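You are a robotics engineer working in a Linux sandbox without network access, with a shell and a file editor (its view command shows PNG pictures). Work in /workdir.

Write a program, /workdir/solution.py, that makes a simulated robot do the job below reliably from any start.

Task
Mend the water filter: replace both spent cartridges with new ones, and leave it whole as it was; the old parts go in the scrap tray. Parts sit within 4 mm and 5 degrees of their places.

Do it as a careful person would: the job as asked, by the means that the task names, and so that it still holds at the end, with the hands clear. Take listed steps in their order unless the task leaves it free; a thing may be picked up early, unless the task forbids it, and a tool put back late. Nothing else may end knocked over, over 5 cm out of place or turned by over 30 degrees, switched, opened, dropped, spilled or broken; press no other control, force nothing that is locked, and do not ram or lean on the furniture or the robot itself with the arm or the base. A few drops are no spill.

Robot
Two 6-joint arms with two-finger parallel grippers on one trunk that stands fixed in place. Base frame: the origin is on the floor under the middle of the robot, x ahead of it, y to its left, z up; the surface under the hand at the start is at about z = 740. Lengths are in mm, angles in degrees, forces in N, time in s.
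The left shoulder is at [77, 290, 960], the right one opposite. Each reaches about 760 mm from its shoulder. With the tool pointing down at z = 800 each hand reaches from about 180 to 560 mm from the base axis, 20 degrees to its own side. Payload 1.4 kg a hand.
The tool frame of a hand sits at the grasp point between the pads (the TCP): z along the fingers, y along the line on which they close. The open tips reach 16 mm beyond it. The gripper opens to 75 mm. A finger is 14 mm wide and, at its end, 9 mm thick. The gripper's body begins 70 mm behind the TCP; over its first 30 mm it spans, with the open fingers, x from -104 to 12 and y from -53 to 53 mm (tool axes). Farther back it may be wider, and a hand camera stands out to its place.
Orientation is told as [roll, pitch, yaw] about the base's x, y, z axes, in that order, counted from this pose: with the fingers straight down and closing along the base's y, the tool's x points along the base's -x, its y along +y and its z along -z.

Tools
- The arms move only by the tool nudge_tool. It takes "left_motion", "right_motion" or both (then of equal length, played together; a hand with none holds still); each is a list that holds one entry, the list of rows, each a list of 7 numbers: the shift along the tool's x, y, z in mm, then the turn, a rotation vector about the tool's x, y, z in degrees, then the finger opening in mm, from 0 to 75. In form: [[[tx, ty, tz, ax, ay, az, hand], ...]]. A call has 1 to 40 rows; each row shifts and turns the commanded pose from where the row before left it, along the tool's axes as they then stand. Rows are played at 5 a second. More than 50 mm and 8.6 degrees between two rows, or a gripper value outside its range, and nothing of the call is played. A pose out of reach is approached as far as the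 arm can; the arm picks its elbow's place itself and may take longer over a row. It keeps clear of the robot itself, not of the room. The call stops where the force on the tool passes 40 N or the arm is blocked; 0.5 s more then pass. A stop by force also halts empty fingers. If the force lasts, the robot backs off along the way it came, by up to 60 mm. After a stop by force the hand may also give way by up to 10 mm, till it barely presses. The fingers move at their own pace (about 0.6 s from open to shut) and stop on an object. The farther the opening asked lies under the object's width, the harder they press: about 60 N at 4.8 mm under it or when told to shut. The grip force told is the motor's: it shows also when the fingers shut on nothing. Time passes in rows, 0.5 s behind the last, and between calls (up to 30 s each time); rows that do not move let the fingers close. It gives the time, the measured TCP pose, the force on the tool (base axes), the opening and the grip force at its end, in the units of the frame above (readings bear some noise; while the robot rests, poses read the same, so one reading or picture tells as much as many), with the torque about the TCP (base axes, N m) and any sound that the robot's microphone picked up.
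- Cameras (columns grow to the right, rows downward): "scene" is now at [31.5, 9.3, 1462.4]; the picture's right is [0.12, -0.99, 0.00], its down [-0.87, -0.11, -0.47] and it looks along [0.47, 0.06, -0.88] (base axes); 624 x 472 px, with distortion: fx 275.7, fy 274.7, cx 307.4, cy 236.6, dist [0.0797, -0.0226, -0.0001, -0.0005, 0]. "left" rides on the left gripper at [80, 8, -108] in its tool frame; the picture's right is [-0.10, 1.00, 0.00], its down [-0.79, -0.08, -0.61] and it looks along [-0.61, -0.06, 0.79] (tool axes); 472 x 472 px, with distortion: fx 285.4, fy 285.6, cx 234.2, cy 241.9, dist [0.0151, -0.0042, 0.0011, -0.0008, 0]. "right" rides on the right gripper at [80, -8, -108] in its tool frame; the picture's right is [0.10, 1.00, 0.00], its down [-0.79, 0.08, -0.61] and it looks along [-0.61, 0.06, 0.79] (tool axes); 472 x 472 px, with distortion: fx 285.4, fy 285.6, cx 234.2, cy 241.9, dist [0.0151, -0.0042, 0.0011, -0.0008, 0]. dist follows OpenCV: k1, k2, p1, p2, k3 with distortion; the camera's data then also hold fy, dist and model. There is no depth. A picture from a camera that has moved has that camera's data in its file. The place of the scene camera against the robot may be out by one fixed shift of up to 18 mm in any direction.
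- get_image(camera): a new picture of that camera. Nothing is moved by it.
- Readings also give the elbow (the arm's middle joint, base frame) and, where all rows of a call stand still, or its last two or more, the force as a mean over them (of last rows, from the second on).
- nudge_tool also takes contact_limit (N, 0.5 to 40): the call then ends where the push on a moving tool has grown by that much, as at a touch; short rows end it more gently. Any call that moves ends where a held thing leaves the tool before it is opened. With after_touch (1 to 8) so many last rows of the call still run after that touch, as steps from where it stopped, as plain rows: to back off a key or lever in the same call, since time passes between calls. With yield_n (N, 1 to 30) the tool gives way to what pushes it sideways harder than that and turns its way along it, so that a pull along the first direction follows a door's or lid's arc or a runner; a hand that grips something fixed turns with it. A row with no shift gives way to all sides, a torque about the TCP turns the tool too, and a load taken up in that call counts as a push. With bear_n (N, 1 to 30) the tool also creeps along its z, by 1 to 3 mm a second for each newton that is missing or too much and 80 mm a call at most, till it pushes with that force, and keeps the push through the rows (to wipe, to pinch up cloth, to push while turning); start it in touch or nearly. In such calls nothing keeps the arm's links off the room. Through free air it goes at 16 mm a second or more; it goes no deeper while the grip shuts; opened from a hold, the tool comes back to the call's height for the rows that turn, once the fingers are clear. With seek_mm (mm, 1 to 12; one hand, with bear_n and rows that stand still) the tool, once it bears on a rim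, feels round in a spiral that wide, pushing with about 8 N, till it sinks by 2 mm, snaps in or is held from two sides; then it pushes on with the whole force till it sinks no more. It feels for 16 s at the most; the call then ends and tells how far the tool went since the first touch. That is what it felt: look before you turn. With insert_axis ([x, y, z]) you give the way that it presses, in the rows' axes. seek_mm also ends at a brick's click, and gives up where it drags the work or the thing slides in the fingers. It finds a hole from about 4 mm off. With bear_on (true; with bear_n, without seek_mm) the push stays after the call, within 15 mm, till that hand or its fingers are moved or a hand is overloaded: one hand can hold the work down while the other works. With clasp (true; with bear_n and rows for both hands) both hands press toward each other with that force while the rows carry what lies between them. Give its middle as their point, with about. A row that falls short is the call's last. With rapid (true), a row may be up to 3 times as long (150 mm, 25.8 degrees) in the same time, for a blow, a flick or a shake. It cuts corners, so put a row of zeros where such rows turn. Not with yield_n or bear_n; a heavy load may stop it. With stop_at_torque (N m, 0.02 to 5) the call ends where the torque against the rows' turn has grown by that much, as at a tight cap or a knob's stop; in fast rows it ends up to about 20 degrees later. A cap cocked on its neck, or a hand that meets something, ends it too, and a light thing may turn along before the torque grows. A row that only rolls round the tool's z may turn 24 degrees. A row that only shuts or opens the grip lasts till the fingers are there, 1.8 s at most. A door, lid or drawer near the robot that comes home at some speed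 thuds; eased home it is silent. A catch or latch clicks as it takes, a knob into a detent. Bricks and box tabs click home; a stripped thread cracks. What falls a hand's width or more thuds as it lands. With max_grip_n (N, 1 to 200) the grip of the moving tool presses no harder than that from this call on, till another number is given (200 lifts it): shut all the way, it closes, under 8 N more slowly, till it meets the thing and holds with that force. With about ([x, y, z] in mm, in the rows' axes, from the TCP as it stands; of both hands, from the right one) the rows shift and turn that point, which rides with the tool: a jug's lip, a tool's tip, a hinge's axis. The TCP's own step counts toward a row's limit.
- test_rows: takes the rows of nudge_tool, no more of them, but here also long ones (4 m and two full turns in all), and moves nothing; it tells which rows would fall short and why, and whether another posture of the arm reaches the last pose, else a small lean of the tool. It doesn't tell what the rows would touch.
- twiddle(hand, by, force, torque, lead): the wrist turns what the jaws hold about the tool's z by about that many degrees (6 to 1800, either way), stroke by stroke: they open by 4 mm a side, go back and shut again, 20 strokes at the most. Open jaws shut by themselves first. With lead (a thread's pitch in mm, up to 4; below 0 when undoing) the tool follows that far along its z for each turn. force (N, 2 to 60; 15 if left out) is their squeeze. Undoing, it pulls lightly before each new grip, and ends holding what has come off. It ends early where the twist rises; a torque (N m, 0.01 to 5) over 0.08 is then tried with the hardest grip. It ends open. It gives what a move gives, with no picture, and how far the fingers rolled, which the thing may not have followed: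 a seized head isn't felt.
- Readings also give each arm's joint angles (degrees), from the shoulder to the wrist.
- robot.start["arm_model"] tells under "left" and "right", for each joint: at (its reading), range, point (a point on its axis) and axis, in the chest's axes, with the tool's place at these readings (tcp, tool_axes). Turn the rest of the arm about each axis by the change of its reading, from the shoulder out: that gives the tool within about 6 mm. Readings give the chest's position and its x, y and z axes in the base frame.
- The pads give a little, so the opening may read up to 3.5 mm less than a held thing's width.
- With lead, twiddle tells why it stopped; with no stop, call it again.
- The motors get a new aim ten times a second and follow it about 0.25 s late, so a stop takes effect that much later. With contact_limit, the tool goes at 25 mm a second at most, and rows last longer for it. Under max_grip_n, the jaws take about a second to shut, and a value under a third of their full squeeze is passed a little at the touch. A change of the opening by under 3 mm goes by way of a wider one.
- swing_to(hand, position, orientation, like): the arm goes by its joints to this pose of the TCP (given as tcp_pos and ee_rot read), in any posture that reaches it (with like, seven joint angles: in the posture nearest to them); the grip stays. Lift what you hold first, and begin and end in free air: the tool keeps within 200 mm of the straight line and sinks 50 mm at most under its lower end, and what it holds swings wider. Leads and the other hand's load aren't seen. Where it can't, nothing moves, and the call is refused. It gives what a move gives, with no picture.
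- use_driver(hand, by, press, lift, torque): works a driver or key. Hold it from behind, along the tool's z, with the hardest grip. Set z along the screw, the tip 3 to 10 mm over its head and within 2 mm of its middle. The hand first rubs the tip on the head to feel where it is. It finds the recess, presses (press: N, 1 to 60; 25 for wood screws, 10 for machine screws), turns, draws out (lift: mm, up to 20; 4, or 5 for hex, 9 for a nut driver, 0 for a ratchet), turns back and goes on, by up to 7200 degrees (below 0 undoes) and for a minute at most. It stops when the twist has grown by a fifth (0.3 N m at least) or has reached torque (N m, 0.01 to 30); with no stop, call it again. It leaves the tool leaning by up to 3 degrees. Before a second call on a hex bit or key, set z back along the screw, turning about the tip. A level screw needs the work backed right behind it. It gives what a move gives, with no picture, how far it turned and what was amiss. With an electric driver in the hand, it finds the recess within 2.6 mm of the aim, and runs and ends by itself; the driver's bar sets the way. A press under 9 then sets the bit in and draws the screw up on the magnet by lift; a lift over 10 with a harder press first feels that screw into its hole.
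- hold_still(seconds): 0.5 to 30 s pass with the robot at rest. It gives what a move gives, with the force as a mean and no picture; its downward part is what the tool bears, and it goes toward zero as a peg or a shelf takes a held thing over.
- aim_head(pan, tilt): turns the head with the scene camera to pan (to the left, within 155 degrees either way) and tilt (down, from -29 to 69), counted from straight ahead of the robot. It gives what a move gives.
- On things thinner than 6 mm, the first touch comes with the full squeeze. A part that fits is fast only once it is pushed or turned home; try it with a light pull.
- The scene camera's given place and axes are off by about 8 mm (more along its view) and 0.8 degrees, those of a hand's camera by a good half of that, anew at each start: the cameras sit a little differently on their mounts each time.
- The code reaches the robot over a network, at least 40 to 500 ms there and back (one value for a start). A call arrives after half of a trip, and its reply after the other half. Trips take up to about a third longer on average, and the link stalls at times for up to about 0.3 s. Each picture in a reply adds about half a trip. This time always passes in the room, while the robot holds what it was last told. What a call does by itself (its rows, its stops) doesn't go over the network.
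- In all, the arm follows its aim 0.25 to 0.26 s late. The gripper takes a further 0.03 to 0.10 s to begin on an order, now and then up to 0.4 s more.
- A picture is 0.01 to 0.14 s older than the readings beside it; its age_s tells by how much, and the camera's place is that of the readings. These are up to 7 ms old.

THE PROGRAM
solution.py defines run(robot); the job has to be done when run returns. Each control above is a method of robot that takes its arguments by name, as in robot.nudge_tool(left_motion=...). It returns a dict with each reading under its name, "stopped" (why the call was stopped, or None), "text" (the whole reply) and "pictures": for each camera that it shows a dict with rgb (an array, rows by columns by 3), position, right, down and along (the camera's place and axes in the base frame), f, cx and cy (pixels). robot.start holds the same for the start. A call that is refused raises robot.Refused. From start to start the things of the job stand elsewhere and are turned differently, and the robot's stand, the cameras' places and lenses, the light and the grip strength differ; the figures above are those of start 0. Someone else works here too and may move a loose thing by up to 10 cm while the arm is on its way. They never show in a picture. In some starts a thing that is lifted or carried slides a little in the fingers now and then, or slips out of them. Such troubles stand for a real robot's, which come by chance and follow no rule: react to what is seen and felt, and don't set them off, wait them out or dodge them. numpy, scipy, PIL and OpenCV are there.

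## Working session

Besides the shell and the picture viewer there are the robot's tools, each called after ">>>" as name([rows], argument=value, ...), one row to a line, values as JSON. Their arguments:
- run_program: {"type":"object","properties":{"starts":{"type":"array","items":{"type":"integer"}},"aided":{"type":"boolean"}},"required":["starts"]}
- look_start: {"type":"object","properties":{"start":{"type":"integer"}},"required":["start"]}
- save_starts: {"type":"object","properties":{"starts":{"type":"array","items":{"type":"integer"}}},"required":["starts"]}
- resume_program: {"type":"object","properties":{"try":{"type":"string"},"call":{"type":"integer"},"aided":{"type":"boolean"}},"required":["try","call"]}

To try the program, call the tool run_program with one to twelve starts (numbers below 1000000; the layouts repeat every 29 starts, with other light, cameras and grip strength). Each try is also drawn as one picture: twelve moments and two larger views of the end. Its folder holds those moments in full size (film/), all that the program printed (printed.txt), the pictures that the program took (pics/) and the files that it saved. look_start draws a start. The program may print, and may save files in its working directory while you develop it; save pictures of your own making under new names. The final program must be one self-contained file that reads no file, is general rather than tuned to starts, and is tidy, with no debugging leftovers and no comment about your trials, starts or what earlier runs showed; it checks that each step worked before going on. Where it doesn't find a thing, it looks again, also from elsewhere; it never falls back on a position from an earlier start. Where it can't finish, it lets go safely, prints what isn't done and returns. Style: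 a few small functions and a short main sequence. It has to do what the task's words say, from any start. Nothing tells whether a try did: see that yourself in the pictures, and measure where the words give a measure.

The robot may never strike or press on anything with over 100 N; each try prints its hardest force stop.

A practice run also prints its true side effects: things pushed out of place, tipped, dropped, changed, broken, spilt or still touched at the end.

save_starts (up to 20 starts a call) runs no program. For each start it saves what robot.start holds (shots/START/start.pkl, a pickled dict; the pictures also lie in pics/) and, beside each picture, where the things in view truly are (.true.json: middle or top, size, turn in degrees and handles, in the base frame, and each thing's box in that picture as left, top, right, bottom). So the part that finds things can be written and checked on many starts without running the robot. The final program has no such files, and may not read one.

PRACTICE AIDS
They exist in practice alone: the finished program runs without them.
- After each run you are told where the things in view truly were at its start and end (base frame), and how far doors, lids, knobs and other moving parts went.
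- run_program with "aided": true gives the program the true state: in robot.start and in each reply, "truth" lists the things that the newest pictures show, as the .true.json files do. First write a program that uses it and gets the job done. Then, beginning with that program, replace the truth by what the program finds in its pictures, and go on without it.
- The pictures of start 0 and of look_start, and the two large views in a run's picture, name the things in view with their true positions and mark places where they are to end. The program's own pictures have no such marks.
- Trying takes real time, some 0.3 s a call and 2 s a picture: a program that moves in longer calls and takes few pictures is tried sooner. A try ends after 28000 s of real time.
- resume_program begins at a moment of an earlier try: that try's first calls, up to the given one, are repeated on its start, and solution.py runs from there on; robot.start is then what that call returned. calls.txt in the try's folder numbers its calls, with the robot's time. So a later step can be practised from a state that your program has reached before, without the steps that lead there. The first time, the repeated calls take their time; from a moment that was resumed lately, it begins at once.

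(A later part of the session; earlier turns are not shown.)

```bash
cd /workdir && ls && cat build.sh && wc -l src/*.py && cat src/p1.py src/p2.py
```

```text
__pycache__
an1.py
an2.py
an3.py
an4.py
an5.py
ba.py
ba2.pkl
ba2.py
bird.py
build.sh
ctl.py
dev.py
ed.py
kin.py
lay.py
lib.py
mont.py
off.py
old
pics
rp1.py
rp2.py
runs
shots
show_truth.py
solution.py
src
start0
t1.py
t2.py
t3.py
t4.py
t5.py
v
vis.py
cat src/p[0-9]*.py > lib.py
  129 src/p1.py
  108 src/p2.py
  150 src/p3.py
  108 src/p4.py
  186 src/p5.py
   88 src/p6.py
   98 src/p7.py
  227 src/p8.py
  149 src/p9.py
 1243 total
"""Replace the two spent cartridges of the water filter and put its hood back.

The hand cameras fit outline models of the parts; one Kalman filter turns these
fits into the places of the parts and into a calibration of the two arms.
Lengths are in mm, angles in degrees, forces in N; poses are 4 x 4 matrices.
"""
import itertools
from collections import namedtuple

import cv2
import numpy as np
from numpy.linalg import inv, norm
from scipy.linalg import block_diag
from scipy.spatial import ConvexHull
from scipy.spatial.transform import Rotation

TABLE = 740.0
UP = np.array([0.0, 0.0, 1.0])
SIDES = {"left": 1, "right": -1}
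DIRECTIONS = np.array([(np.cos(rise) * np.cos(angle), np.cos(rise) * np.sin(angle), np.sin(rise))
                       for rise in np.radians(np.arange(-90, 91, 10))
                       for angle in np.linspace(0, 2 * np.pi, 1 + int(59 * np.cos(rise)), endpoint=False)])


class Trouble(Exception):
    """A step did not work."""


# ---------------------------------------------------------------- geometry

def turn(x=0.0, y=0.0, z=0.0):
    """The pose that turns by this rotation vector."""
    pose = np.eye(4)
    pose[:3, :3] = cv2.Rodrigues(np.radians([x, y, z]))[0]
    return pose


def shift(x=0.0, y=0.0, z=0.0):
    pose = np.eye(4)
    pose[:3, 3] = x, y, z
    return pose


def from_six(six):
    return shift(*six[:3]) @ turn(*six[3:])


def to_six(pose):
    """The shift and the rotation vector of a pose."""
    return np.r_[pose[:3, 3], np.degrees(cv2.Rodrigues(pose[:3, :3].copy())[0].ravel())]


def apply(pose, points):
    return np.asarray(points) @ pose[:3, :3].T + pose[:3, 3]


def bearing(vector):
    return np.degrees(np.arctan2(vector[1], vector[0]))


def lean(pose):
    """The angle between a pose's z axis and the vertical."""
    return np.degrees(np.arccos(np.clip(pose[2, 2], -1, 1)))


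def between(start, end, step=35.0, angle=6.0):
    """Poses along the straight way from start to end, without the start."""
    way, spin = end[:3, 3] - start[:3, 3], to_six(inv(start) @ end)[3:]
    count = int(max(1, np.ceil(norm(way) / step), np.ceil(norm(spin) / angle)))
    return [shift(*way * k / count) @ start @ turn(*spin * k / count) for k in range(1, count + 1)]


# -------------------------------------------------------------- kinematics

DOWN = np.diag([-1.0, 1.0, -1.0, 1.0])
WRIST = np.array([-44.0, 0.0, -166.3])
LOWEST = np.array([-148.0, -88.0, 30.0, -88.0, 2.0, -118.0])
HIGHEST = np.array([173.0, 118.0, 150.0, 88.0, 178.0, 118.0])


def tool_at(point, heading, tilt):
    """A tool pose with level jaws whose fingers are tilted from straight down toward the heading."""
    return shift(*point) @ turn(z=heading) @ turn(y=-tilt) @ DOWN


def shoulder(side):
    return np.array([60.0, 300.0 * SIDES[side], 960.0])


def chain(side, q):
    """The tool's pose at these joint angles, and a point on and the axis of each joint."""
    sign = SIDES[side]
    links = [shoulder(side), (20, 0, 0), (0, 0, 264), (245, 0, 60), (0, 0, -74), (0, 0, 0)]
    axes = np.array([(0, 0, -sign), (0, 1, 0), (0, 1, 0), (0, 1, 0), (sign, 0, 0), (0, 0, sign)], float)
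    pose, points = np.eye(4), []
    for k, angle in enumerate(q - np.array([0, 0, 90, 90, 90, 0])):
        pose = pose @ shift(*links[k]) @ turn(*axes[k] * angle)
        points.append(pose[:3, 3])
        axes[k] = pose[:3, :3] @ axes[k]
    return pose @ DOWN @ shift(*-WRIST), np.array(points), axes


def angles(side, pose):
    """The joint angles for a tool pose; beyond reach the elbow comes out straight."""
    sign = SIDES[side]
    x, y, z = apply(pose, WRIST) - shoulder(side)
    swing = bearing((x, y))
    local = turn(z=-swing) @ pose @ DOWN
    pitch = np.arctan2(local[0, 2], local[2, 2])
    out, up = np.hypot(x, y) - 20 + 74 * np.sin(pitch), z + 74 * np.cos(pitch)
    upper, fore = 264.0, np.hypot(245, 60)
    bend = np.arccos(np.clip((out ** 2 + up ** 2 - upper ** 2 - fore ** 2) / (2 * upper * fore), -1, 1))
    lift = np.arctan2(out, up) - np.arctan2(fore * np.sin(bend), upper + fore * np.cos(bend))
    elbow = bend + np.arctan2(60, 245)
    aside, roll = np.arcsin(np.clip(-local[1, 2], -1, 1)), np.arctan2(local[1, 0], local[1, 1])
    return np.r_[-sign * swing, np.degrees([lift, elbow, pitch - lift - elbow + np.pi, np.pi / 2 + sign * aside, sign * roll])]


def levers(side, q, point):
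    """The torque on each joint, in N m, for each N along x, y and z at a point of the tool."""
    pose, points, axes = chain(side, q)
    return np.cross(axes, apply(pose, point) - points) / 1000


def read_tool(reply, side):
    roll, pitch, yaw = reply[side + "_ee_rot"]
    return shift(*reply[side + "_tcp_pos"]) @ turn(z=yaw) @ turn(y=pitch) @ turn(x=roll) @ DOWN



# ------------------------------------------------------------------ shapes
# A solid is the convex hull of its corners. The looks of a thing are solids with a colour,
# its bulk is what the arms keep clear of, and its stances are the ways it may rest on the
# table: (pose, turns about the vertical, spread).

Kind = namedtuple("Kind", "looks bulk stances weight", defaults=[0])


def lathe(*rings, x=0.0, count=40):
    around = (np.arange(count) + 0.5) * 2 * np.pi / count
    return np.vstack([np.c_[x + r * np.cos(around), r * np.sin(around), np.full(count, z)] for r, z in rings])


def slab(length, width, bottom, top, radius, taper=0.0):
    corners = lathe((radius - taper, bottom), (radius, top), count=16)
    corners[:, :2] += np.sign(corners[:, :2]) * (length / 2 - radius, width / 2 - radius)
    return corners


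def box(xs, ys, zs):
    return np.array(list(itertools.product(xs, ys, zs)), float)


def rod(start, end, radius):
    ball = lathe((0.5, -0.87), (1, 0), (0.5, 0.87), count=8) * radius
    return np.vstack([ball + start, ball + end])


def jaws(parts, opening):
    return [(np.array(part) + (0, opening / 2, 0)) * (1, side, 1) for part in parts for side in (1, -1)]


def cartridge(colour):
    """A cartridge, counted from the middle of its cap."""
    looks = [(lathe((21.6, -8.4), (21.6, 6.2), (19.3, 8.5)), "blue"), (lathe((21.6, -84.2), (21.6, -8.4)), colour)]
    stances = [(shift(z=100.5), [0], (12, 12, 4, 0.7, 0.7, 0)),
               (shift(z=23) @ turn(y=90), range(0, 360, 20), (3, 12, 12, 12, 4, 0))]
    stances += [(shift(z=height) @ turn(y=angle), range(0, 360, 20), (12, 12, 12, 12, 12, 0))
                for height, angle in ((48, 70), (76, 45))]
    return Kind(looks, [lathe((22, -84), (22, 8.5), count=16), lathe((7, -100.5), (7, -84), count=8)], stances, 1.0)


def leaflet():
    """The leaning card with the two blue circles of its drawing; the wall stands behind it."""
    card = shift(0, -94, 1) @ turn(x=61)
    circles = [(apply(card, lathe((19.5, 0), x=x) + (0, 67, 0)), "blue") for x in (48.5, 116.5)]
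    sheet = apply(card, box((-210, 210), (0, 303), [0]))
    bulk = [np.vstack([sheet, box((-210, 210), [97], [0])]), box((-900, 900), (120, 200), (0, 700))]
    return Kind(circles + [(sheet, "white")], bulk, [(np.eye(4), range(-114, -60, 6), FLAT)])


FLAT = (15, 15, 0.3, 0.1, 0.1, 8)
SOCKETS = [shift(37, 0, 130.5), shift(-37, 0, 130.5)]
HOOD_SEAT = shift(z=30)
KINDS = {
    "tray": Kind([(slab(141, 171, 0, 29, 13.5, taper=2.6), "red")],
                 [box((x * 64, x * 71), (-86, 86), (0, 30)) for x in (1, -1)]
                 + [box((-71, 71), (y * 79, y * 86), (0, 30)) for y in (1, -1)],
                 [(np.eye(4), range(-180, 0, 12), FLAT)]),
    "filter": Kind([(lathe((20.8, 40), (20.8, 43), x=x), "blue") for x in (37, -37)]
                   + [(slab(128, 53, 30.2, 39.8, 2), "grey")],
                   [box((-82, 126), (-45, 45), (0, 30)), box((-65, 65), (-27, 27), (30, 43)),
                    box((93, 107), (-56, 28), (30, 177))],
                   [(np.eye(4), range(-160, -15, 8), FLAT)]),
    "hood": Kind([(slab(59, 13, 120.8, 138.2, 2), "black"), (slab(135, 60, 0, 120.8, 2), "clear")],
                 [box((-68, 68), (-30, 30), (0, 121)), box((-30, 30), (-7, 7), (121, 139))],
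                 [(np.eye(4), range(-180, 0, 10), (15, 15, 1, 0.3, 0.3, 8))], 2.0),
    "leaflet": leaflet(),
    "holder": Kind([(slab(151, 71, 0, 5, 2), "grey")],
                   [box((-75, 75), (-35, 35), (0, 5))] + [lathe((17, 5), (17, 22), x=x, count=12) for x in (37, -37)],
                   [(np.eye(4), range(-180, 0, 12), FLAT)]),
    "spent": cartridge("brown"),
    "fresh": cartridge("white"),
}

FINGER_LOOKS = [[(8, 0, 13.8), (8, 2.2, 13.8), (0.8, 0, 15.6), (0.8, 1.2, 15.6), (-5.2, 0, 13.7),
                 (8, 7.2, -13.7), (8, 1, -13.7), (-21, 0.5, -2.2)],
                [(8, 9.1, -17.7), (8, 22.8, -50.7), (8, 12, -50.7), (8, 4, -17.7)]]
FINGER_BULK = [[(8, 0, 14), (8, 2.5, 14), (1, 0, 16), (-5, 0, 14), (8, 0, -14), (8, 7.5, -14), (-33, 0, -14), (-33, 3, -14)],
               [(8, 0, -14), (8, 7.5, -14), (-33, 0, -14), (-33, 3, -14), (8, 23, -51), (8, 23, -70), (8, 2, -70), (-84, 2, -64)]]
PALM = box((-104, 12), (-56, 56), (-100, -60))
HAND_BULK = [PALM, box((-84, 0), (-42, 42), (-200, -100)), box((58, 102), (-28, 28), (-130, -90)),
             box((0, 70), (-15, 15), (-135, -105))]


def kind_of(name):
    return KINDS[name.split()[0]]


def extents(solids, directions):
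    """How far each solid reaches in each direction."""
    starts = np.cumsum([0] + [len(solid) for solid in solids[:-1]])
    return np.maximum.reduceat(np.float32(np.vstack(solids) @ directions.T), starts)


def gap(solids, others):
    """A lower bound on the distance between two sets of solids; below zero where they overlap."""
    return (-extents(others, -DIRECTIONS)[None] - extents(solids, DIRECTIONS)[:, None]).max(2).min()


def arm_bulk(side, pose, opening):
    """The solids of an arm whose tool is at this pose: fingers, hand, wrist, forearm, upper arm."""
    _, (_, base, elbow, pitch, wrist, _), axes = chain(side, angles(side, pose))
    knuckle = elbow + np.cross(pitch - elbow, axes[2]) / 4
    links = [rod(wrist, wrist + axes[4] * SIDES[side] * 70, 40), rod(pitch, wrist, 52), rod(knuckle, pitch, 46), rod(base, elbow, 55)]
    return [apply(pose, solid) for solid in jaws(FINGER_BULK, opening) + HAND_BULK] + links
```

```bash
cd /workdir && cat src/p3.py src/p4.py
```

```text
# ---------------------------------------------------------------- pictures

CONTRAST = {"blue": (-1, 0, 1), "red": (1, -1, 0), "brown": (1, 0, -1), "black": (-0.33, -0.34, -0.33),
            "grey": (-0.33, -0.34, -0.33), "white": (0.33, 0.34, 0.33), "clear": (0.33, 0.34, 0.33)}
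COLOURS = list(CONTRAST)
PALE = [COLOURS.index("white"), COLOURS.index("clear")]
BLUR = 0.4
Fit = namedtuple("Fit", "pose information vector shown agreed")


def camera_pose(picture):
    pose = shift(*picture["position"])
    pose[:3, :3] = Rotation.from_matrix(np.c_[picture["right"], picture["down"], picture["along"]]).as_matrix()
    return pose


def colour_masks(image):
    """Which of the colours each pixel may be."""
    red, green, blue = np.moveaxis(np.log(image + 0.03), 2, 0)
    light, plain = image.mean(2), np.abs(blue - red) < 0.33
    masks = {"blue": blue - red > 0.33, "red": red - green > 0.6, "brown": (red - blue > 0.05) & (light < 0.7),
             "black": light < 0.4, "grey": plain & (blue - red > 0.02) & (light < 0.85), "white": plain & (light > 0.4),
             "clear": light > 0}
    return np.array([masks[colour] for colour in COLOURS])


class View:
    """A picture with its colours scaled so that the table is about 1, 1, 1."""

    def __init__(self, camera, picture):
        self.camera, self.told = camera, camera_pose(picture)
        self.focal = np.array([picture["f"], picture.get("fy", picture["f"])])
        self.centre = np.array([picture["cx"], picture["cy"]])
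        self.dist = np.array(picture.get("dist", np.zeros(5)), float)
        rgb = picture["rgb"].astype(np.float32)
        light = rgb.mean(2)
        self.image = cv2.GaussianBlur(rgb / np.median(rgb[light >= np.percentile(light, 70)], 0), (0, 0), 0.7)
        self.masks = colour_masks(self.image)
        self.hidden = np.pad(np.zeros_like(light, np.uint8)[3:-3, 3:-3], 3, constant_values=1)

    def project(self, points):
        """The pixels of points in the camera's frame."""
        flat = points[..., :2] / np.maximum(points[..., 2:], 5)
        square = np.minimum((flat ** 2).sum(-1, keepdims=True), 2.5)
        k1, k2, p1, p2 = self.dist[:4]
        skew = np.array([p2, p1])
        bent = flat * (1 + k1 * square + k2 * square ** 2 + 2 * (flat @ skew)[..., None]) + square * skew
        return bent * self.focal + self.centre

    def ray(self, pixel):
        lens = np.array([[self.focal[0], 0, self.centre[0]], [0, self.focal[1], self.centre[1]], [0, 0, 1]])
        return np.r_[cv2.undistortPoints(np.array([[pixel]], float), lens, self.dist).ravel(), 1]

    def cells(self, pixels):
        """The rows and columns of pixels, kept within the picture."""
        return tuple(np.clip(pixels[:, ::-1].round().astype(int), 0, np.array(self.hidden.shape) - 1).T)

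    def shows(self, colours, pixels):
        return self.masks[(colours, *self.cells(pixels))]

    def paint(self, mask, points):
        """Mark a solid, with a little rim, in a mask."""
        if points[:, 2].max() > 15:
            hull = cv2.convexHull(np.clip(self.project(points[points[:, 2] > 15]), -3000, 3000).round().astype(np.int32))
            cv2.fillConvexPoly(mask, hull, 1)
            cv2.polylines(mask, [hull], True, 1, 3)


def layered(view, pose, looks, others, hidden):
    """The solids of a thing, each with its colour and the mask of what is hidden at its depth."""
    solids = [(apply(pose, corners), k) for k, (corners, _) in enumerate(looks)] + [(points, None) for points in others]
    hidden, layers = hidden.copy(), [None] * len(looks)
    for points, k in sorted(solids, key=lambda solid: norm(solid[0], axis=1).max()):
        if k is not None:
            layers[k] = (looks[k][0], COLOURS.index(looks[k][1]), hidden.copy())
        if all(layers):
            return layers
        if k is None or looks[k][1] != "clear":
            view.paint(hidden, points)


def outline(view, pose, layers):
    """The visible outline of a thing: points on it, their normals in the picture, their colours and solids."""
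    found = [(np.zeros((0, 3)), np.zeros((0, 2)), np.zeros(0, int), np.zeros(0, int))]
    for index, (corners, colour, hidden) in enumerate(layers):
        points = apply(pose, corners)
        if points[:, 2].min() < 15:
            continue
        flat = points[:, :2] / points[:, 2:] * view.focal
        ring = cv2.convexHull(flat.astype(np.float32), returnPoints=False).ravel()
        ring = np.r_[ring, ring[0]]
        length = np.r_[0, np.cumsum(norm(np.diff(flat[ring], axis=0), axis=1))]
        along = np.arange(1, length[-1], max(2.5, length[-1] / 150))
        edge = np.searchsorted(length, along) - 1
        first, second = ring[edge], ring[edge + 1]
        part = (along - length[edge]) / (length[edge + 1] - length[edge])
        part = part * points[first, 2] / (part * points[first, 2] + (1 - part) * points[second, 2])
        spots = corners[first] + (corners[second] - corners[first]) * part[:, None]
        normals = (flat[second] - flat[first])[:, ::-1] * (1, -1)
        normals /= norm(normals, axis=1)[:, None]
        free = hidden[view.cells(view.project(apply(pose, spots)))] == 0
        found.append((spots[free], normals[free], np.full(free.sum(), colour), np.full(free.sum(), index)))
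    return [np.concatenate(column) for column in zip(*found)]


def edges(view, pixels, normals, colours, reach):
    """How far out along each normal the picture's edge of that colour lies, and how plain it is (0 to 1)."""
    steps = np.arange(-reach - 1, reach + 1.01, 0.5)
    lines = (pixels[:, None] + normals[:, None] * steps[:, None]).astype(np.float32)
    profile = cv2.remap(view.image, lines, None, cv2.INTER_LINEAR, borderMode=cv2.BORDER_REPLICATE)
    profile = np.einsum("nsc,nc->ns", profile, np.array(list(CONTRAST.values()))[colours])
    slope = profile[:, :-2] - profile[:, 2:]
    slope = np.where(np.isin(colours, PALE)[:, None], np.abs(slope), slope)
    before, here, after, steps = slope[:, :-2], slope[:, 1:-1], slope[:, 2:], steps[2:-2]
    peaks = np.where((here >= before) & (here > after), here, 0)
    best = np.arange(len(pixels)), np.argmax(peaks * np.exp(-0.7 * (steps / reach) ** 2), 1)
    bend = np.minimum(before[best] - 2 * here[best] + after[best], -1e-6)
    offsets = steps[best[1]] + np.clip(0.25 * (before[best] - after[best]) / bend, -0.5, 0.5)
    inside = view.shows(colours, pixels + normals * (offsets - 2)[:, None])
    return offsets, np.clip((peaks[best] - 0.008) / 0.025, 0, 1) * inside


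def fit(view, guess, looks, others, doubt, reach):
    """Snap a thing onto the picture's edges, from a guess with the covariance doubt.

    Gives its pose in the camera's frame, what the picture alone says of a step from there
    (information matrix and vector), and for each solid how many outline points show and agree.
    The seventh number of the step is how far blur moves the edges of dark solids.
    """
    step, firm = np.zeros(7), block_diag(inv(doubt + np.eye(6) * 1e-4), 1 / BLUR ** 2)
    for reach in [*np.geomspace(reach, 2, 2 + int(2.5 * np.log(reach / 2))), 2]:
        pose = guess @ from_six(step[:6])
        spots, normals, colours, solids = outline(view, pose, layered(view, pose, looks, others, view.hidden))
        if len(spots) < 15:
            return Fit(pose, np.zeros((6, 6)), np.zeros(6), np.zeros(len(looks)), np.zeros(len(looks)))
        pixels = view.project(apply(pose, spots))
        offsets, plain = edges(view, pixels, normals, colours, reach)
        tried = [view.project(apply(guess @ from_six(step[:6] + small), spots)) for small in np.eye(6) * 0.1]
        slopes = np.c_[((np.array(tried) - pixels) * normals).sum(-1).T * 10, ~np.isin(colours, PALE)]
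        target = offsets + slopes[:, :6] @ step[:6]
        for width in (reach, 0.3 * reach, 0.3 * reach, 0.3 * reach):
            weights = plain / (1 + ((target - slopes @ step) / width) ** 2) / (0.5 * reach) ** 2
            matrix = (slopes.T * weights) @ slopes + firm
            step = np.linalg.solve(matrix, (slopes.T * weights) @ target)
    agree = (np.abs(target - slopes @ step) < 1) & (plain > 0.3)
    view.bias = step[6]
    return Fit(guess @ from_six(step[:6]), inv(inv(matrix)[:6, :6]) - firm[:6, :6], firm[:6, :6] @ step[:6],
               np.bincount(solids, minlength=len(looks)), np.bincount(solids, agree, len(looks)))


# --------------------------------------------------------------------- map

class Map:
    """A Kalman filter over six numbers for each name: the errors of the arms and cameras, the poses of things.

    The pose of a thing counts from its carrier: the filter, a hand, or (None) the room.
    """

    def __init__(self, start):
        self.first, self.slot, self.carrier, self.mount = {}, {}, {}, {}
        self.mean, self.cov = np.zeros(0), np.zeros((0, 0))
        self.note(start)
        self.put("scene", (12, 12, 15, 0.8, 0.8, 0.8))
        for side in SIDES:
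            self.mount[side] = inv(read_tool(start, side)) @ camera_pose(start["pictures"][side])
            self.put(side + " camera", (3.5, 3.5, 6, 0.3, 0.3, 0.3))
            self.put(side + " foot", (5, 5, 3, 0.25, 0.25, 0.3), turn(y=-0.85))
            self.put(side + " joints", (0.4, 0.5, 0.6, 2, 2.5, 2))
            self.put(side + " sag", (0.01, 1, 1.5, 2.5, 4, 2), mean=(0, 0.3, 0.5, 2, 6, 0))
            self.put(side + " play", np.zeros(6))

    def note(self, reply):
        self.joints = {side: angles(side, read_tool(reply, side)) for side in SIDES}
        self.width = {side: reply[side + "_width"] for side in SIDES}

    def put(self, name, spread, pose=np.eye(4), mean=0):
        """Begin anew with the numbers of a name."""
        if name not in self.slot:
            self.slot[name] = np.arange(6) + len(self.mean)
            self.mean, self.cov = np.pad(self.mean, (0, 6)), np.pad(self.cov, (0, 6))
        slot = self.slot[name]
        self.first[name], self.mean[slot] = pose, mean
        self.cov[slot], self.cov[:, slot] = 0, 0
        self.loosen(name, spread)

    def loosen(self, name, spread):
        self.cov[self.slot[name], self.slot[name]] += np.square(spread)

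    def pose(self, name):
        return self.first[name] @ from_six(self.mean[self.slot[name]])

    def set(self, name, spread, place, carrier=None):
        """Record that a thing is at this place in the room, and what carries it."""
        self.put(name, spread, inv(self.place(carrier)) @ place)
        self.carrier[name] = carrier

    def place(self, name):
        """The pose of a thing or a tool in the room."""
        if name in SIDES:
            return self.tool(name, self.joints[name])
        return self.place(self.carrier[name]) @ self.pose(name) if name else np.eye(4)

    def load(self, carrier):
        return [name for name in self.carrier if self.carrier[name] == carrier]

    def bulk(self, names):
        return [apply(self.place(name), solid) for name in names for solid in kind_of(name).bulk]

    def foot(self, side):
        return shift(*shoulder(side)) @ self.pose(side + " foot") @ shift(*-shoulder(side))

    def joint_errors(self, side, q):
        droop = -levers(side, q, (-35, 0, -95))[:, 2]
        return self.mean[self.slot[side + " joints"]] + self.mean[self.slot[side + " sag"]] * droop

    def tool(self, side, q):
        """Where the tool truly is when the joints read q."""
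        return self.foot(side) @ chain(side, q + self.joint_errors(side, q))[0] @ self.pose(side + " play")

    def reading(self, side, pose):
        """What the joints read when the tool truly is at this pose."""
        q = angles(side, inv(self.foot(side)) @ pose @ inv(self.pose(side + " play")))
        return q - self.joint_errors(side, q)

    def eye(self, view):
        """The pose of the camera of the newest view."""
        if view.camera == "scene":
            return view.told @ self.pose("scene")
        return self.place(view.camera) @ self.mount[view.camera] @ self.pose(view.camera + " camera")

    def expect(self, view, name):
        """The pose of a thing or a tool in a view, and how it changes with each number of the map."""
        pose, slopes = inv(self.eye(view)) @ self.place(name), np.zeros((6, len(self.mean)))
        for key in self.slot:
            if key == name or key.split()[0] in (view.camera, self.carrier.get(name)):
                for index in self.slot[key]:
                    self.mean[index] += 0.05
                    slopes[:, index] = to_six(inv(self.eye(view) @ pose) @ self.place(name)) / 0.05
                    self.mean[index] -= 0.05
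        return pose, slopes

    def learn(self, expected, slopes, found, limit=40):
        """Take in a fit, unless it is more of a surprise than the limit allows."""
        miss = to_six(inv(expected) @ found.pose)
        blur = np.repeat([0.3 + 0.05 * norm(miss[:3]), 0.15 + 0.05 * norm(miss[3:])], 3)
        spread = slopes @ self.cov @ slopes.T + np.diag(blur ** 2)
        weight = inv(np.eye(6) + found.information @ spread)
        pull = weight @ (found.vector + found.information @ miss)
        self.surprise = pull @ (spread + inv(found.information + np.eye(6) * 1e-3)) @ pull
        if self.surprise > limit:
            return False
        gain = self.cov @ slopes.T
        self.mean = self.mean + gain @ pull
        self.cov = self.cov - gain @ weight @ found.information @ gain.T
        self.cov = (self.cov + self.cov.T) / 2
        return True
```

```bash
cd /workdir && cat src/p5.py src/p6.py src/p7.py
```

```text
# ------------------------------------------------------------------- sight

SPENT, FRESH = ["spent 1", "spent 2"], ["fresh 1", "fresh 2"]
THINGS = ["tray", "filter", "leaflet", "holder", "hood"] + FRESH + SPENT
MOUNTED = dict(zip(SPENT + ["hood"], SOCKETS + [HOOD_SEAT]))
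WEIGHTS = {"white": 0.5, "grey": 0.5, "clear": 0.2}
GRID = box(range(200, 700, 10), range(-850, 600, 10), [TABLE])


def quality(found, looks):
    """The share of an outline that the picture bears out; faint edges count less."""
    weights = np.array([WEIGHTS.get(colour, 1) for _, colour in looks])
    return (found.agreed @ weights) / (found.shown @ weights + 6)


def onto_ray(pose, point, origin, ray):
    """Slide a pose over the table until a point of it lies on a ray."""
    point = apply(pose, point)
    return shift(*origin + ray * (point[2] - origin[2]) / min(ray[2], -0.01) - point) @ pose


def promise(view, pose, layers, depth):
    """A quick rating of a pose: are the colours right just inside its outline, and other outside?"""
    spots, normals, colours, _ = outline(view, pose, layers)
    pixels, step = view.project(apply(pose, spots)), normals * depth
    change = view.image[view.cells(pixels - step)] - view.image[view.cells(pixels + step)]
    change = (change * np.array(list(CONTRAST.values()))[colours]).sum(1)
    right = view.shows(colours, pixels - step) & np.where(np.isin(colours, PALE), np.abs(change) > 0.04, change > 0.07)
    return right.sum() / (len(right) + 3)


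def telling(view, pose, looks, others, hidden):
    """The layers of a thing that have the colour by which it is sought."""
    layers = layered(view, pose, looks, others, hidden)
    return [layer for layer in layers if layer[1] == layers[0][1]]


def in_view(view, pose, looks, others):
    """Is most of the outline of a thing's telling solids unhidden?"""
    shown = outline(view, pose, telling(view, pose, looks, others, view.hidden))[0]
    return len(shown) > 0.6 * len(outline(view, pose, telling(view, pose, looks, [], view.hidden * 0))[0])


class Sight:
    """Takes pictures and keeps the map up to date with them."""

    def __init__(self, robot, world):
        self.robot, self.map = robot, world
        self.bare, self.doubted = np.zeros(len(GRID), bool), set()

    def parts(self, name):
        """The things that move as one with this one, with their poses from it."""
        if name != "filter":
            return {name: np.eye(4)}
        mounted = {part: self.map.pose(part) for part in self.map.load(name)} if name in self.map.slot else MOUNTED
        return {**mounted, name: np.eye(4)}

    def looks(self, name):
        looks = [(apply(pose, corners), colour) for part, pose in self.parts(name).items()
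                 for corners, colour in kind_of(part).looks]
        return sorted(looks, key=lambda solid: solid[1] != kind_of(name).looks[0][1])

    def others(self, view, name, shade=None):
        """The solids of all other things in the camera's frame; with a shade, only those of that colour."""
        eye = inv(self.map.eye(view))
        places = {other: eye @ self.map.place(other) for other in self.map.carrier if other not in self.parts(name)}
        return [apply(places[other], corners) for other in places for corners, colour in kind_of(other).looks
                if colour == shade or not shade and colour != "clear"]

    def picture(self, camera):
        view = View(camera, self.robot.get_image(camera=camera)["pictures"][camera])
        for side in SIDES:
            self.map.put(side + " play", (0.5, 0.5, 0.5, 0.15, 0.15, 0.15))
        return view

    def check_camera(self, side):
        """Find how a hand's camera sits, from the outline of its own fingers."""
        view = self.picture(side)
        looks = [(corners, "black") for corners in jaws(FINGER_LOOKS, self.map.width[side])]
        expected, slopes = self.map.expect(view, side)
        doubt = slopes @ self.map.cov @ slopes.T * 4
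        fits = [fit(view, shift(*seed) @ expected, looks, [], doubt, 14)
                for seed in itertools.product((-4, 4), (-4, 4), (-9, 0, 9))]
        found = max(fits, key=lambda found: quality(found, looks))
        return quality(found, looks) > 0.4 and self.map.learn(expected, slopes, found, 60)

    def look(self, camera, wanted=()):
        """Take a picture, follow the things in it and seek the wanted ones among the rest; gives the things seen."""
        view = self.picture(camera)
        eye = inv(self.map.eye(view))
        for side in SIDES:
            solids = arm_bulk(side, self.map.place(side), self.map.width[side])
            for solid in solids[:5] if side == camera else solids:
                view.paint(view.hidden, apply(eye, solid))
        known = [name for name in THINGS if self.map.carrier.get(name, "filter") != "filter"]
        seen = [name for name in known if self.follow(view, name)]
        for name in THINGS:
            if name not in seen and not self.map.carrier.get(name):
                if self.missed(view, name):
                    self.doubted.add(name)
                if (name in wanted or name in self.doubted) and self.search(view, name):
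                    seen.append(name)
        self.doubted -= set(seen)
        cells = view.cells(view.project(apply(inv(self.map.eye(view)), GRID)))
        self.bare |= view.masks[COLOURS.index("white")][cells] & (view.image[cells].mean(1) > 0.8) & (view.hidden[cells] == 0)
        return [part for name in seen for part in self.parts(name)]

    def missed(self, view, name):
        """Should a thing have shown in this view?"""
        return name in self.map.carrier and in_view(
            view, inv(self.map.eye(view)) @ self.map.place(name), self.looks(name), self.others(view, name))

    def follow(self, view, name):
        """Fit a thing where the map has it; one in a hand may have slid."""
        looks, others, held = self.looks(name), self.others(view, name), self.map.carrier[name]
        if held:
            self.map.loosen(name, np.full(6, 1.5 if held == view.camera else 0.5))
        expected, slopes = self.map.expect(view, name)
        doubt = slopes @ self.map.cov @ slopes.T * 4 + np.diag(kind_of(name).stances[0][2]) ** 2 / 50
        reach = min(3 + np.sqrt(np.trace(doubt[:3, :3])) * view.focal[0] / norm(expected[:3, 3]) / 2, 16)
        found = fit(view, expected, looks, others, doubt, reach)
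        if held == view.camera and quality(found, looks) < 0.7:
            tool = inv(self.map.eye(view)) @ self.map.place(held)
            slides = [tool @ from_six((x, 0, z, 0, angle, 0)) @ self.map.pose(name)
                      for x, z, angle in itertools.product((-7, 0, 7), (-4, 4, 12), (-12, 0, 12))]
            found = max([found] + [fit(view, slide, looks, others, doubt * 2, 12) for slide in slides],
                        key=lambda found: quality(found, looks))
        if quality(found, looks) < 0.62 or not (held or reach < 7 or in_view(view, found.pose, looks, others)):
            return False
        if self.map.learn(expected, slopes, found):
            return True
        self.map.set(name, np.full(6, 10) if held else kind_of(name).stances[0][2], self.map.place(name), held)
        return self.map.learn(*self.map.expect(view, name), found)

    def patches(self, view, name):
        """Rays to the patches of a thing's telling colour that nothing else accounts for, and their scale."""
        (corners, colour), eye = self.looks(name)[0], self.map.eye(view)
        scale = np.ptp(corners, axis=0)[:2].mean() * view.focal[0] / (eye[2, 3] - TABLE - 60) / 4
        taken = view.hidden.copy()
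        for points in self.others(view, name, colour):
            view.paint(taken, points)
        blurred = cv2.GaussianBlur(np.float32(view.masks[COLOURS.index(colour)] & (taken == 0)), (0, 0), scale)
        peaks = (blurred == cv2.dilate(blurred, np.ones((9, 9)))) & (blurred > 0.08) & (blurred < 0.97)
        peaks = sorted(np.argwhere(peaks), key=lambda peak: -blurred[tuple(peak)])
        return [eye[:3, :3] @ view.ray(peak[::-1]) for peak in peaks[:14]], scale

    def plausible(self, name, place):
        """A thing is on the table, and not far from where the map has it."""
        near = name not in self.map.carrier or norm(place[:2, 3] - self.map.place(name)[:2, 3]) < 190
        return near and 150 < place[0, 3] < 850 and abs(place[1, 3]) < 850

    def search(self, view, name):
        """Seek a thing in a view, resting in any of its stances."""
        looks, others, eye = self.looks(name), self.others(view, name), self.map.eye(view)
        rays, scale = self.patches(view, name)
        middles = [corners.mean(0) for corners, colour in looks if colour == looks[0][1]][:2]
        fits = []
        for rank, (stance, turns, spread) in enumerate(kind_of(name).stances):
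            guesses = [onto_ray(shift(z=TABLE) @ turn(z=angle) @ stance, middle, eye[:3, 3], ray)
                       for ray, middle, angle in itertools.product(rays, middles, turns)]
            guesses = [inv(eye) @ guess for guess in guesses if self.plausible(name, guess)]
            guesses.sort(key=lambda guess: promise(view, guess, layered(view, guess, looks, [], view.hidden), 1 + scale / 3))
            for guess in guesses[-8:]:
                found = fit(view, guess, looks, others, np.diag(np.square(spread) + 0.7), max(4, scale))
                fits.append((quality(found, looks) - 0.03 * rank, found, eye @ guess, np.array(spread)))
        for score, found, guess, spread in sorted(fits, key=lambda item: -item[0]):
            if (score > 0.62 and in_view(view, found.pose, looks, others) and self.has_room(name, eye @ found.pose)
                    and promise(view, found.pose, telling(view, found.pose, looks, others, view.hidden), 2) > 0.6):
                return self.record(view, name, found, guess, spread)
        return False

    def has_room(self, name, place):
        rest = [other for other in self.map.carrier if other not in self.parts(name)]
        return not rest or gap([apply(place, solid) for solid in kind_of(name).bulk], self.map.bulk(rest)) > -15

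    def record(self, view, name, found, guess, spread):
        """Take in a thing found by a search: where the map had it after all, or at a new place."""
        if name in self.map.carrier and self.map.learn(*self.map.expect(view, name), found):
            return True
        parts, step = self.parts(name), to_six(inv(guess) @ self.map.eye(view) @ found.pose)
        self.map.set(name, spread * np.where(spread > 5, 4, 1), guess @ from_six(step * (spread > 5)))
        for part in list(parts)[:-1]:
            self.map.set(part, np.zeros(6), self.map.place(name) @ parts[part], name)
        return self.map.learn(*self.map.expect(view, name), found, np.inf)


# ---------------------------------------------------------------- planning

FURNITURE = [box((-500, 1200), (-1500, 1500), (0, TABLE)), box((-70, 168), (-445, 445), (0, 890))]
UNSEEN = {"filter": box((150, 900), (-900, 900), (0, 920)), "leaflet": box((590, 900), (-900, 900), (0, 1500))}
OTHER = {"left": "right", "right": "left"}


class Room:
    """What an arm has to keep clear of. Its tool poses are rated by the strain on the joints and the room left."""

    def __init__(self, world, side, without=None, other=None):
        self.map, self.side = world, side
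        solids = FURNITURE + [UNSEEN[name] for name in UNSEEN if name not in world.carrier]
        solids += world.bulk([name for name in world.carrier if name != without and world.carrier[name] != side])
        normals = np.vstack([ConvexHull(solid).equations[:, :3] for solid in solids if len(solid) <= 8])
        self.directions = np.vstack([DIRECTIONS, np.unique(-normals.round(3), axis=0)])
        other = world.place(OTHER[side]) if other is None else other
        solids += arm_bulk(OTHER[side], other, world.width[OTHER[side]])
        self.bottoms = -extents(solids, -self.directions)

    def gap(self, pose, opening, load=()):
        """The room around the arm at this tool pose, and around the solids that it holds."""
        solids = arm_bulk(self.side, pose, opening)[:-1] + [apply(pose, solid) for solid in load]
        return (self.bottoms[None] - extents(solids, self.directions)[:, None]).max(2).min()

    def strain(self, pose):
        q = self.map.reading(self.side, pose)
        slack = np.minimum(q - LOWEST, HIGHEST - q)
        return np.inf if slack.min() < 1 else np.sum(6 / (slack + 4)) + np.sum(((q[4:] - (90, 0)) / (70, 140)) ** 2)

    def best(self, ways, opening):
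        """The cheapest of several (cost, tool poses, tag), as (cost, tag); the cost is infinite if none will do."""
        rated = [(cost + self.strain(poses[0]), poses, tag) for cost, poses, tag in ways]
        best = np.inf, None
        for cost, poses, tag in sorted(rated, key=lambda way: way[0]):
            room = 20.0
            cost += max(self.strain(pose) for pose in poses) - self.strain(poses[0]) if cost < best[0] else 0
            for pose in poses:
                if cost + crowding(room) < best[0]:
                    room = min(room, self.gap(pose, opening))
            if cost + crowding(room) < best[0]:
                best = cost + crowding(room), tag
        return best

    def route(self, goal, opening, load):
        """Joint readings that lead from where the arm is to a tool pose, with room to spare."""
        ends = [self.map.joints[self.side], self.map.reading(self.side, goal)]
        poses = [self.map.tool(self.side, q) for q in ends]
        tight = [(pose[:3, 3], self.gap(pose, opening, load) - 2) for pose in poses]

        def free(start, end):
            for q in joint_steps(start, end, 2.0)[::-1]:
                pose = self.map.tool(self.side, q)
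                need = min([30] + [room + 0.25 * max(norm(pose[:3, 3] - point) - 15, 0) for point, room in tight])
                if self.gap(pose, opening, load) < need:
                    return False
            return True

        branches = [[ends[0]]], [[ends[1]]]
        for via in itertools.chain(ends[:1], self.detours(*ends)):
            paths = [next((path + [via] for path in paths if free(path[-1], via)), None) for paths in branches]
            if all(paths):
                stops = paths[0] + paths[1][-2::-1]
                return [q for start, end in zip(stops, stops[1:]) for q in joint_steps(start, end, 4.5)] or ends[1:]
            for path, known in zip(paths, branches):
                known += [path] if path else []
        raise Trouble(f"the {self.side} arm finds no free way")

    def detours(self, start, end):
        """Postures beside the straight way, ever farther off it."""
        chance = np.random.default_rng(0)
        for size in np.linspace(50, 260, 90):
            pose = self.map.tool(self.side, start + (end - start) * np.clip(chance.uniform(-0.3, 1.3), 0, 1))
            pose = shift(*chance.uniform((-0.6, -0.6, 0.1), (0.25, 0.6, 1)) * size) @ pose
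            if self.strain(pose) < np.inf:
                yield self.map.reading(self.side, pose)


def crowding(room):
    return np.inf if room < 2 else 12 / room - 0.6


def joint_steps(start, end, step):
    """Postures from start to end, without the start; the wrist may turn faster than the arm."""
    count = int(np.ceil(np.max(np.abs(end - start) / (1, 1, 1, 1.5, 1.5, 1.8)) / step))
    return [start + (end - start) * k / count for k in range(1, count + 1)]


# -------------------------------------------------------------------- arms

FRICTION = np.array([0.25, 1.0, 0.8, 0.8, 0.55, 0.55])
FINE = np.array([0.08, 0.1, 0.12, 0.2, 0.2, 0.3])
STIFFNESS = np.radians([80, 80, 80, 10, 10, 10])
REST = {side: tool_at((250, 420 * sign, 1040), 30 * sign, 10) for side, sign in SIDES.items()}


class Arm:
    """Moves a tool to true poses. Each joint's command leads its aim by what friction and load hold back."""

    def __init__(self, robot, world, side):
        self.robot, self.map, self.side = robot, world, side
        self.command, self.opening, self.heard = read_tool(robot.start, side), 75.0, ""
        self.lead = np.array([-FRICTION, FRICTION])

    def pose(self):
        return self.map.place(self.side)

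    def held(self):
        return next(iter(self.map.load(self.side)), None)

    def send(self, aims):
        """Command these joint angles one after the other."""
        poses = [self.command]
        for q in aims:
            poses += between(poses[-1], chain(self.side, q)[0], 48, 8.4)
        for k in range(0, len(poses) - 1, 40):
            part = poses[k:k + 41]
            rows = [[*to_six(inv(start) @ end).tolist(), self.opening] for start, end in zip(part, part[1:])]
            reply = self.robot.nudge_tool(**{self.side + "_motion": [rows]})
            self.map.note(reply)
            self.command, self.heard = part[-1], self.heard + reply.get("heard", "")
            if reply["stopped"] or "out of reach" in reply["text"]:
                self.command = read_tool(reply, self.side)
                raise Trouble(f"the {self.side} arm was stopped")

    def bearing_up(self, q, force):
        """The command that has the tool bear this many N upward at these joint angles."""
        return q + levers(self.side, q, (0, 0, 0))[:, 2] * force / STIFFNESS

    def follow(self, goals, fine=1.0):
        """Pass through these joint readings and come to rest at the last; gives which way each joint went."""
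        q, ways, aims = self.map.joints[self.side], np.zeros(6), []
        weight = kind_of(self.held()).weight if self.held() else 0
        for goal in goals:
            going = np.abs(goal - q) > FINE * fine
            ways, q = np.where(going, np.sign(goal - q), ways), np.where(going, goal, q)
            rest = self.bearing_up(goal, weight) + self.lead.mean(0)
            aims.append(rest + ways * np.ptp(self.lead, axis=0) / 2)
        self.send(aims + aims[-1:] * 2 + [rest])
        return ways

    def move(self, pose, step=20.0):
        """Go to a pose in a straight line."""
        self.follow([self.map.reading(self.side, point) for point in between(self.pose(), pose, step)])

    def settle(self, pose, within=1.5, point=(0, 0, 0)):
        """Correct until a point of the tool is that near to where the pose has it."""
        goal = self.map.reading(self.side, pose)
        for _ in range(7):
            miss = (apply(self.pose(), point) - apply(pose, point)) * (1, 1, 0.5)
            if max(norm(miss), norm(to_six(inv(pose) @ self.pose())[3:])) < within:
                return
            ways = self.follow([goal], within)
            short = np.clip(goal - self.map.joints[self.side], -0.6, 0.6)
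            self.lead += short * np.where(ways == [[-1], [1]], 0.6, 0.3) * np.abs(ways)
            self.lead = np.clip(self.lead, FRICTION * [[-3.5], [-1.5]], FRICTION * [[1.5], [3.5]])

    def load(self):
        return [apply(self.map.pose(name), solid) for name in self.map.load(self.side) for solid in kind_of(name).bulk]

    def travel(self, pose):
        """Go to a pose around whatever is in the way."""
        self.follow(Room(self.map, self.side).route(pose, self.map.width[self.side], self.load()))

    def rest(self):
        if norm(self.pose()[:3, 3] - REST[self.side][:3, 3]) > 40:
            self.travel(REST[self.side])

    def back_off(self):
        """Get out from between things: upward with a load, else backward."""
        room, pose = Room(self.map, self.side), self.pose()
        ways = [] if self.held() else [pose @ shift(z=-back) for back in (30, 60, 90)]
        ways = [pose] + [way for way in ways + [shift(z=up) @ pose for up in range(20, 170, 20)] if room.strain(way) < np.inf]
        way = max(ways, key=lambda way: min(room.gap(way, self.map.width[self.side], self.load()), 15))
        if way is not pose:
            self.move(way)

    def push(self, force):
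        """Press down with this many N."""
        self.send([self.bearing_up(self.map.joints[self.side], -force)] * 4)

    def jaws(self, opening):
        self.opening = float(opening)
        self.send([angles(self.side, self.command)] * 4)
```

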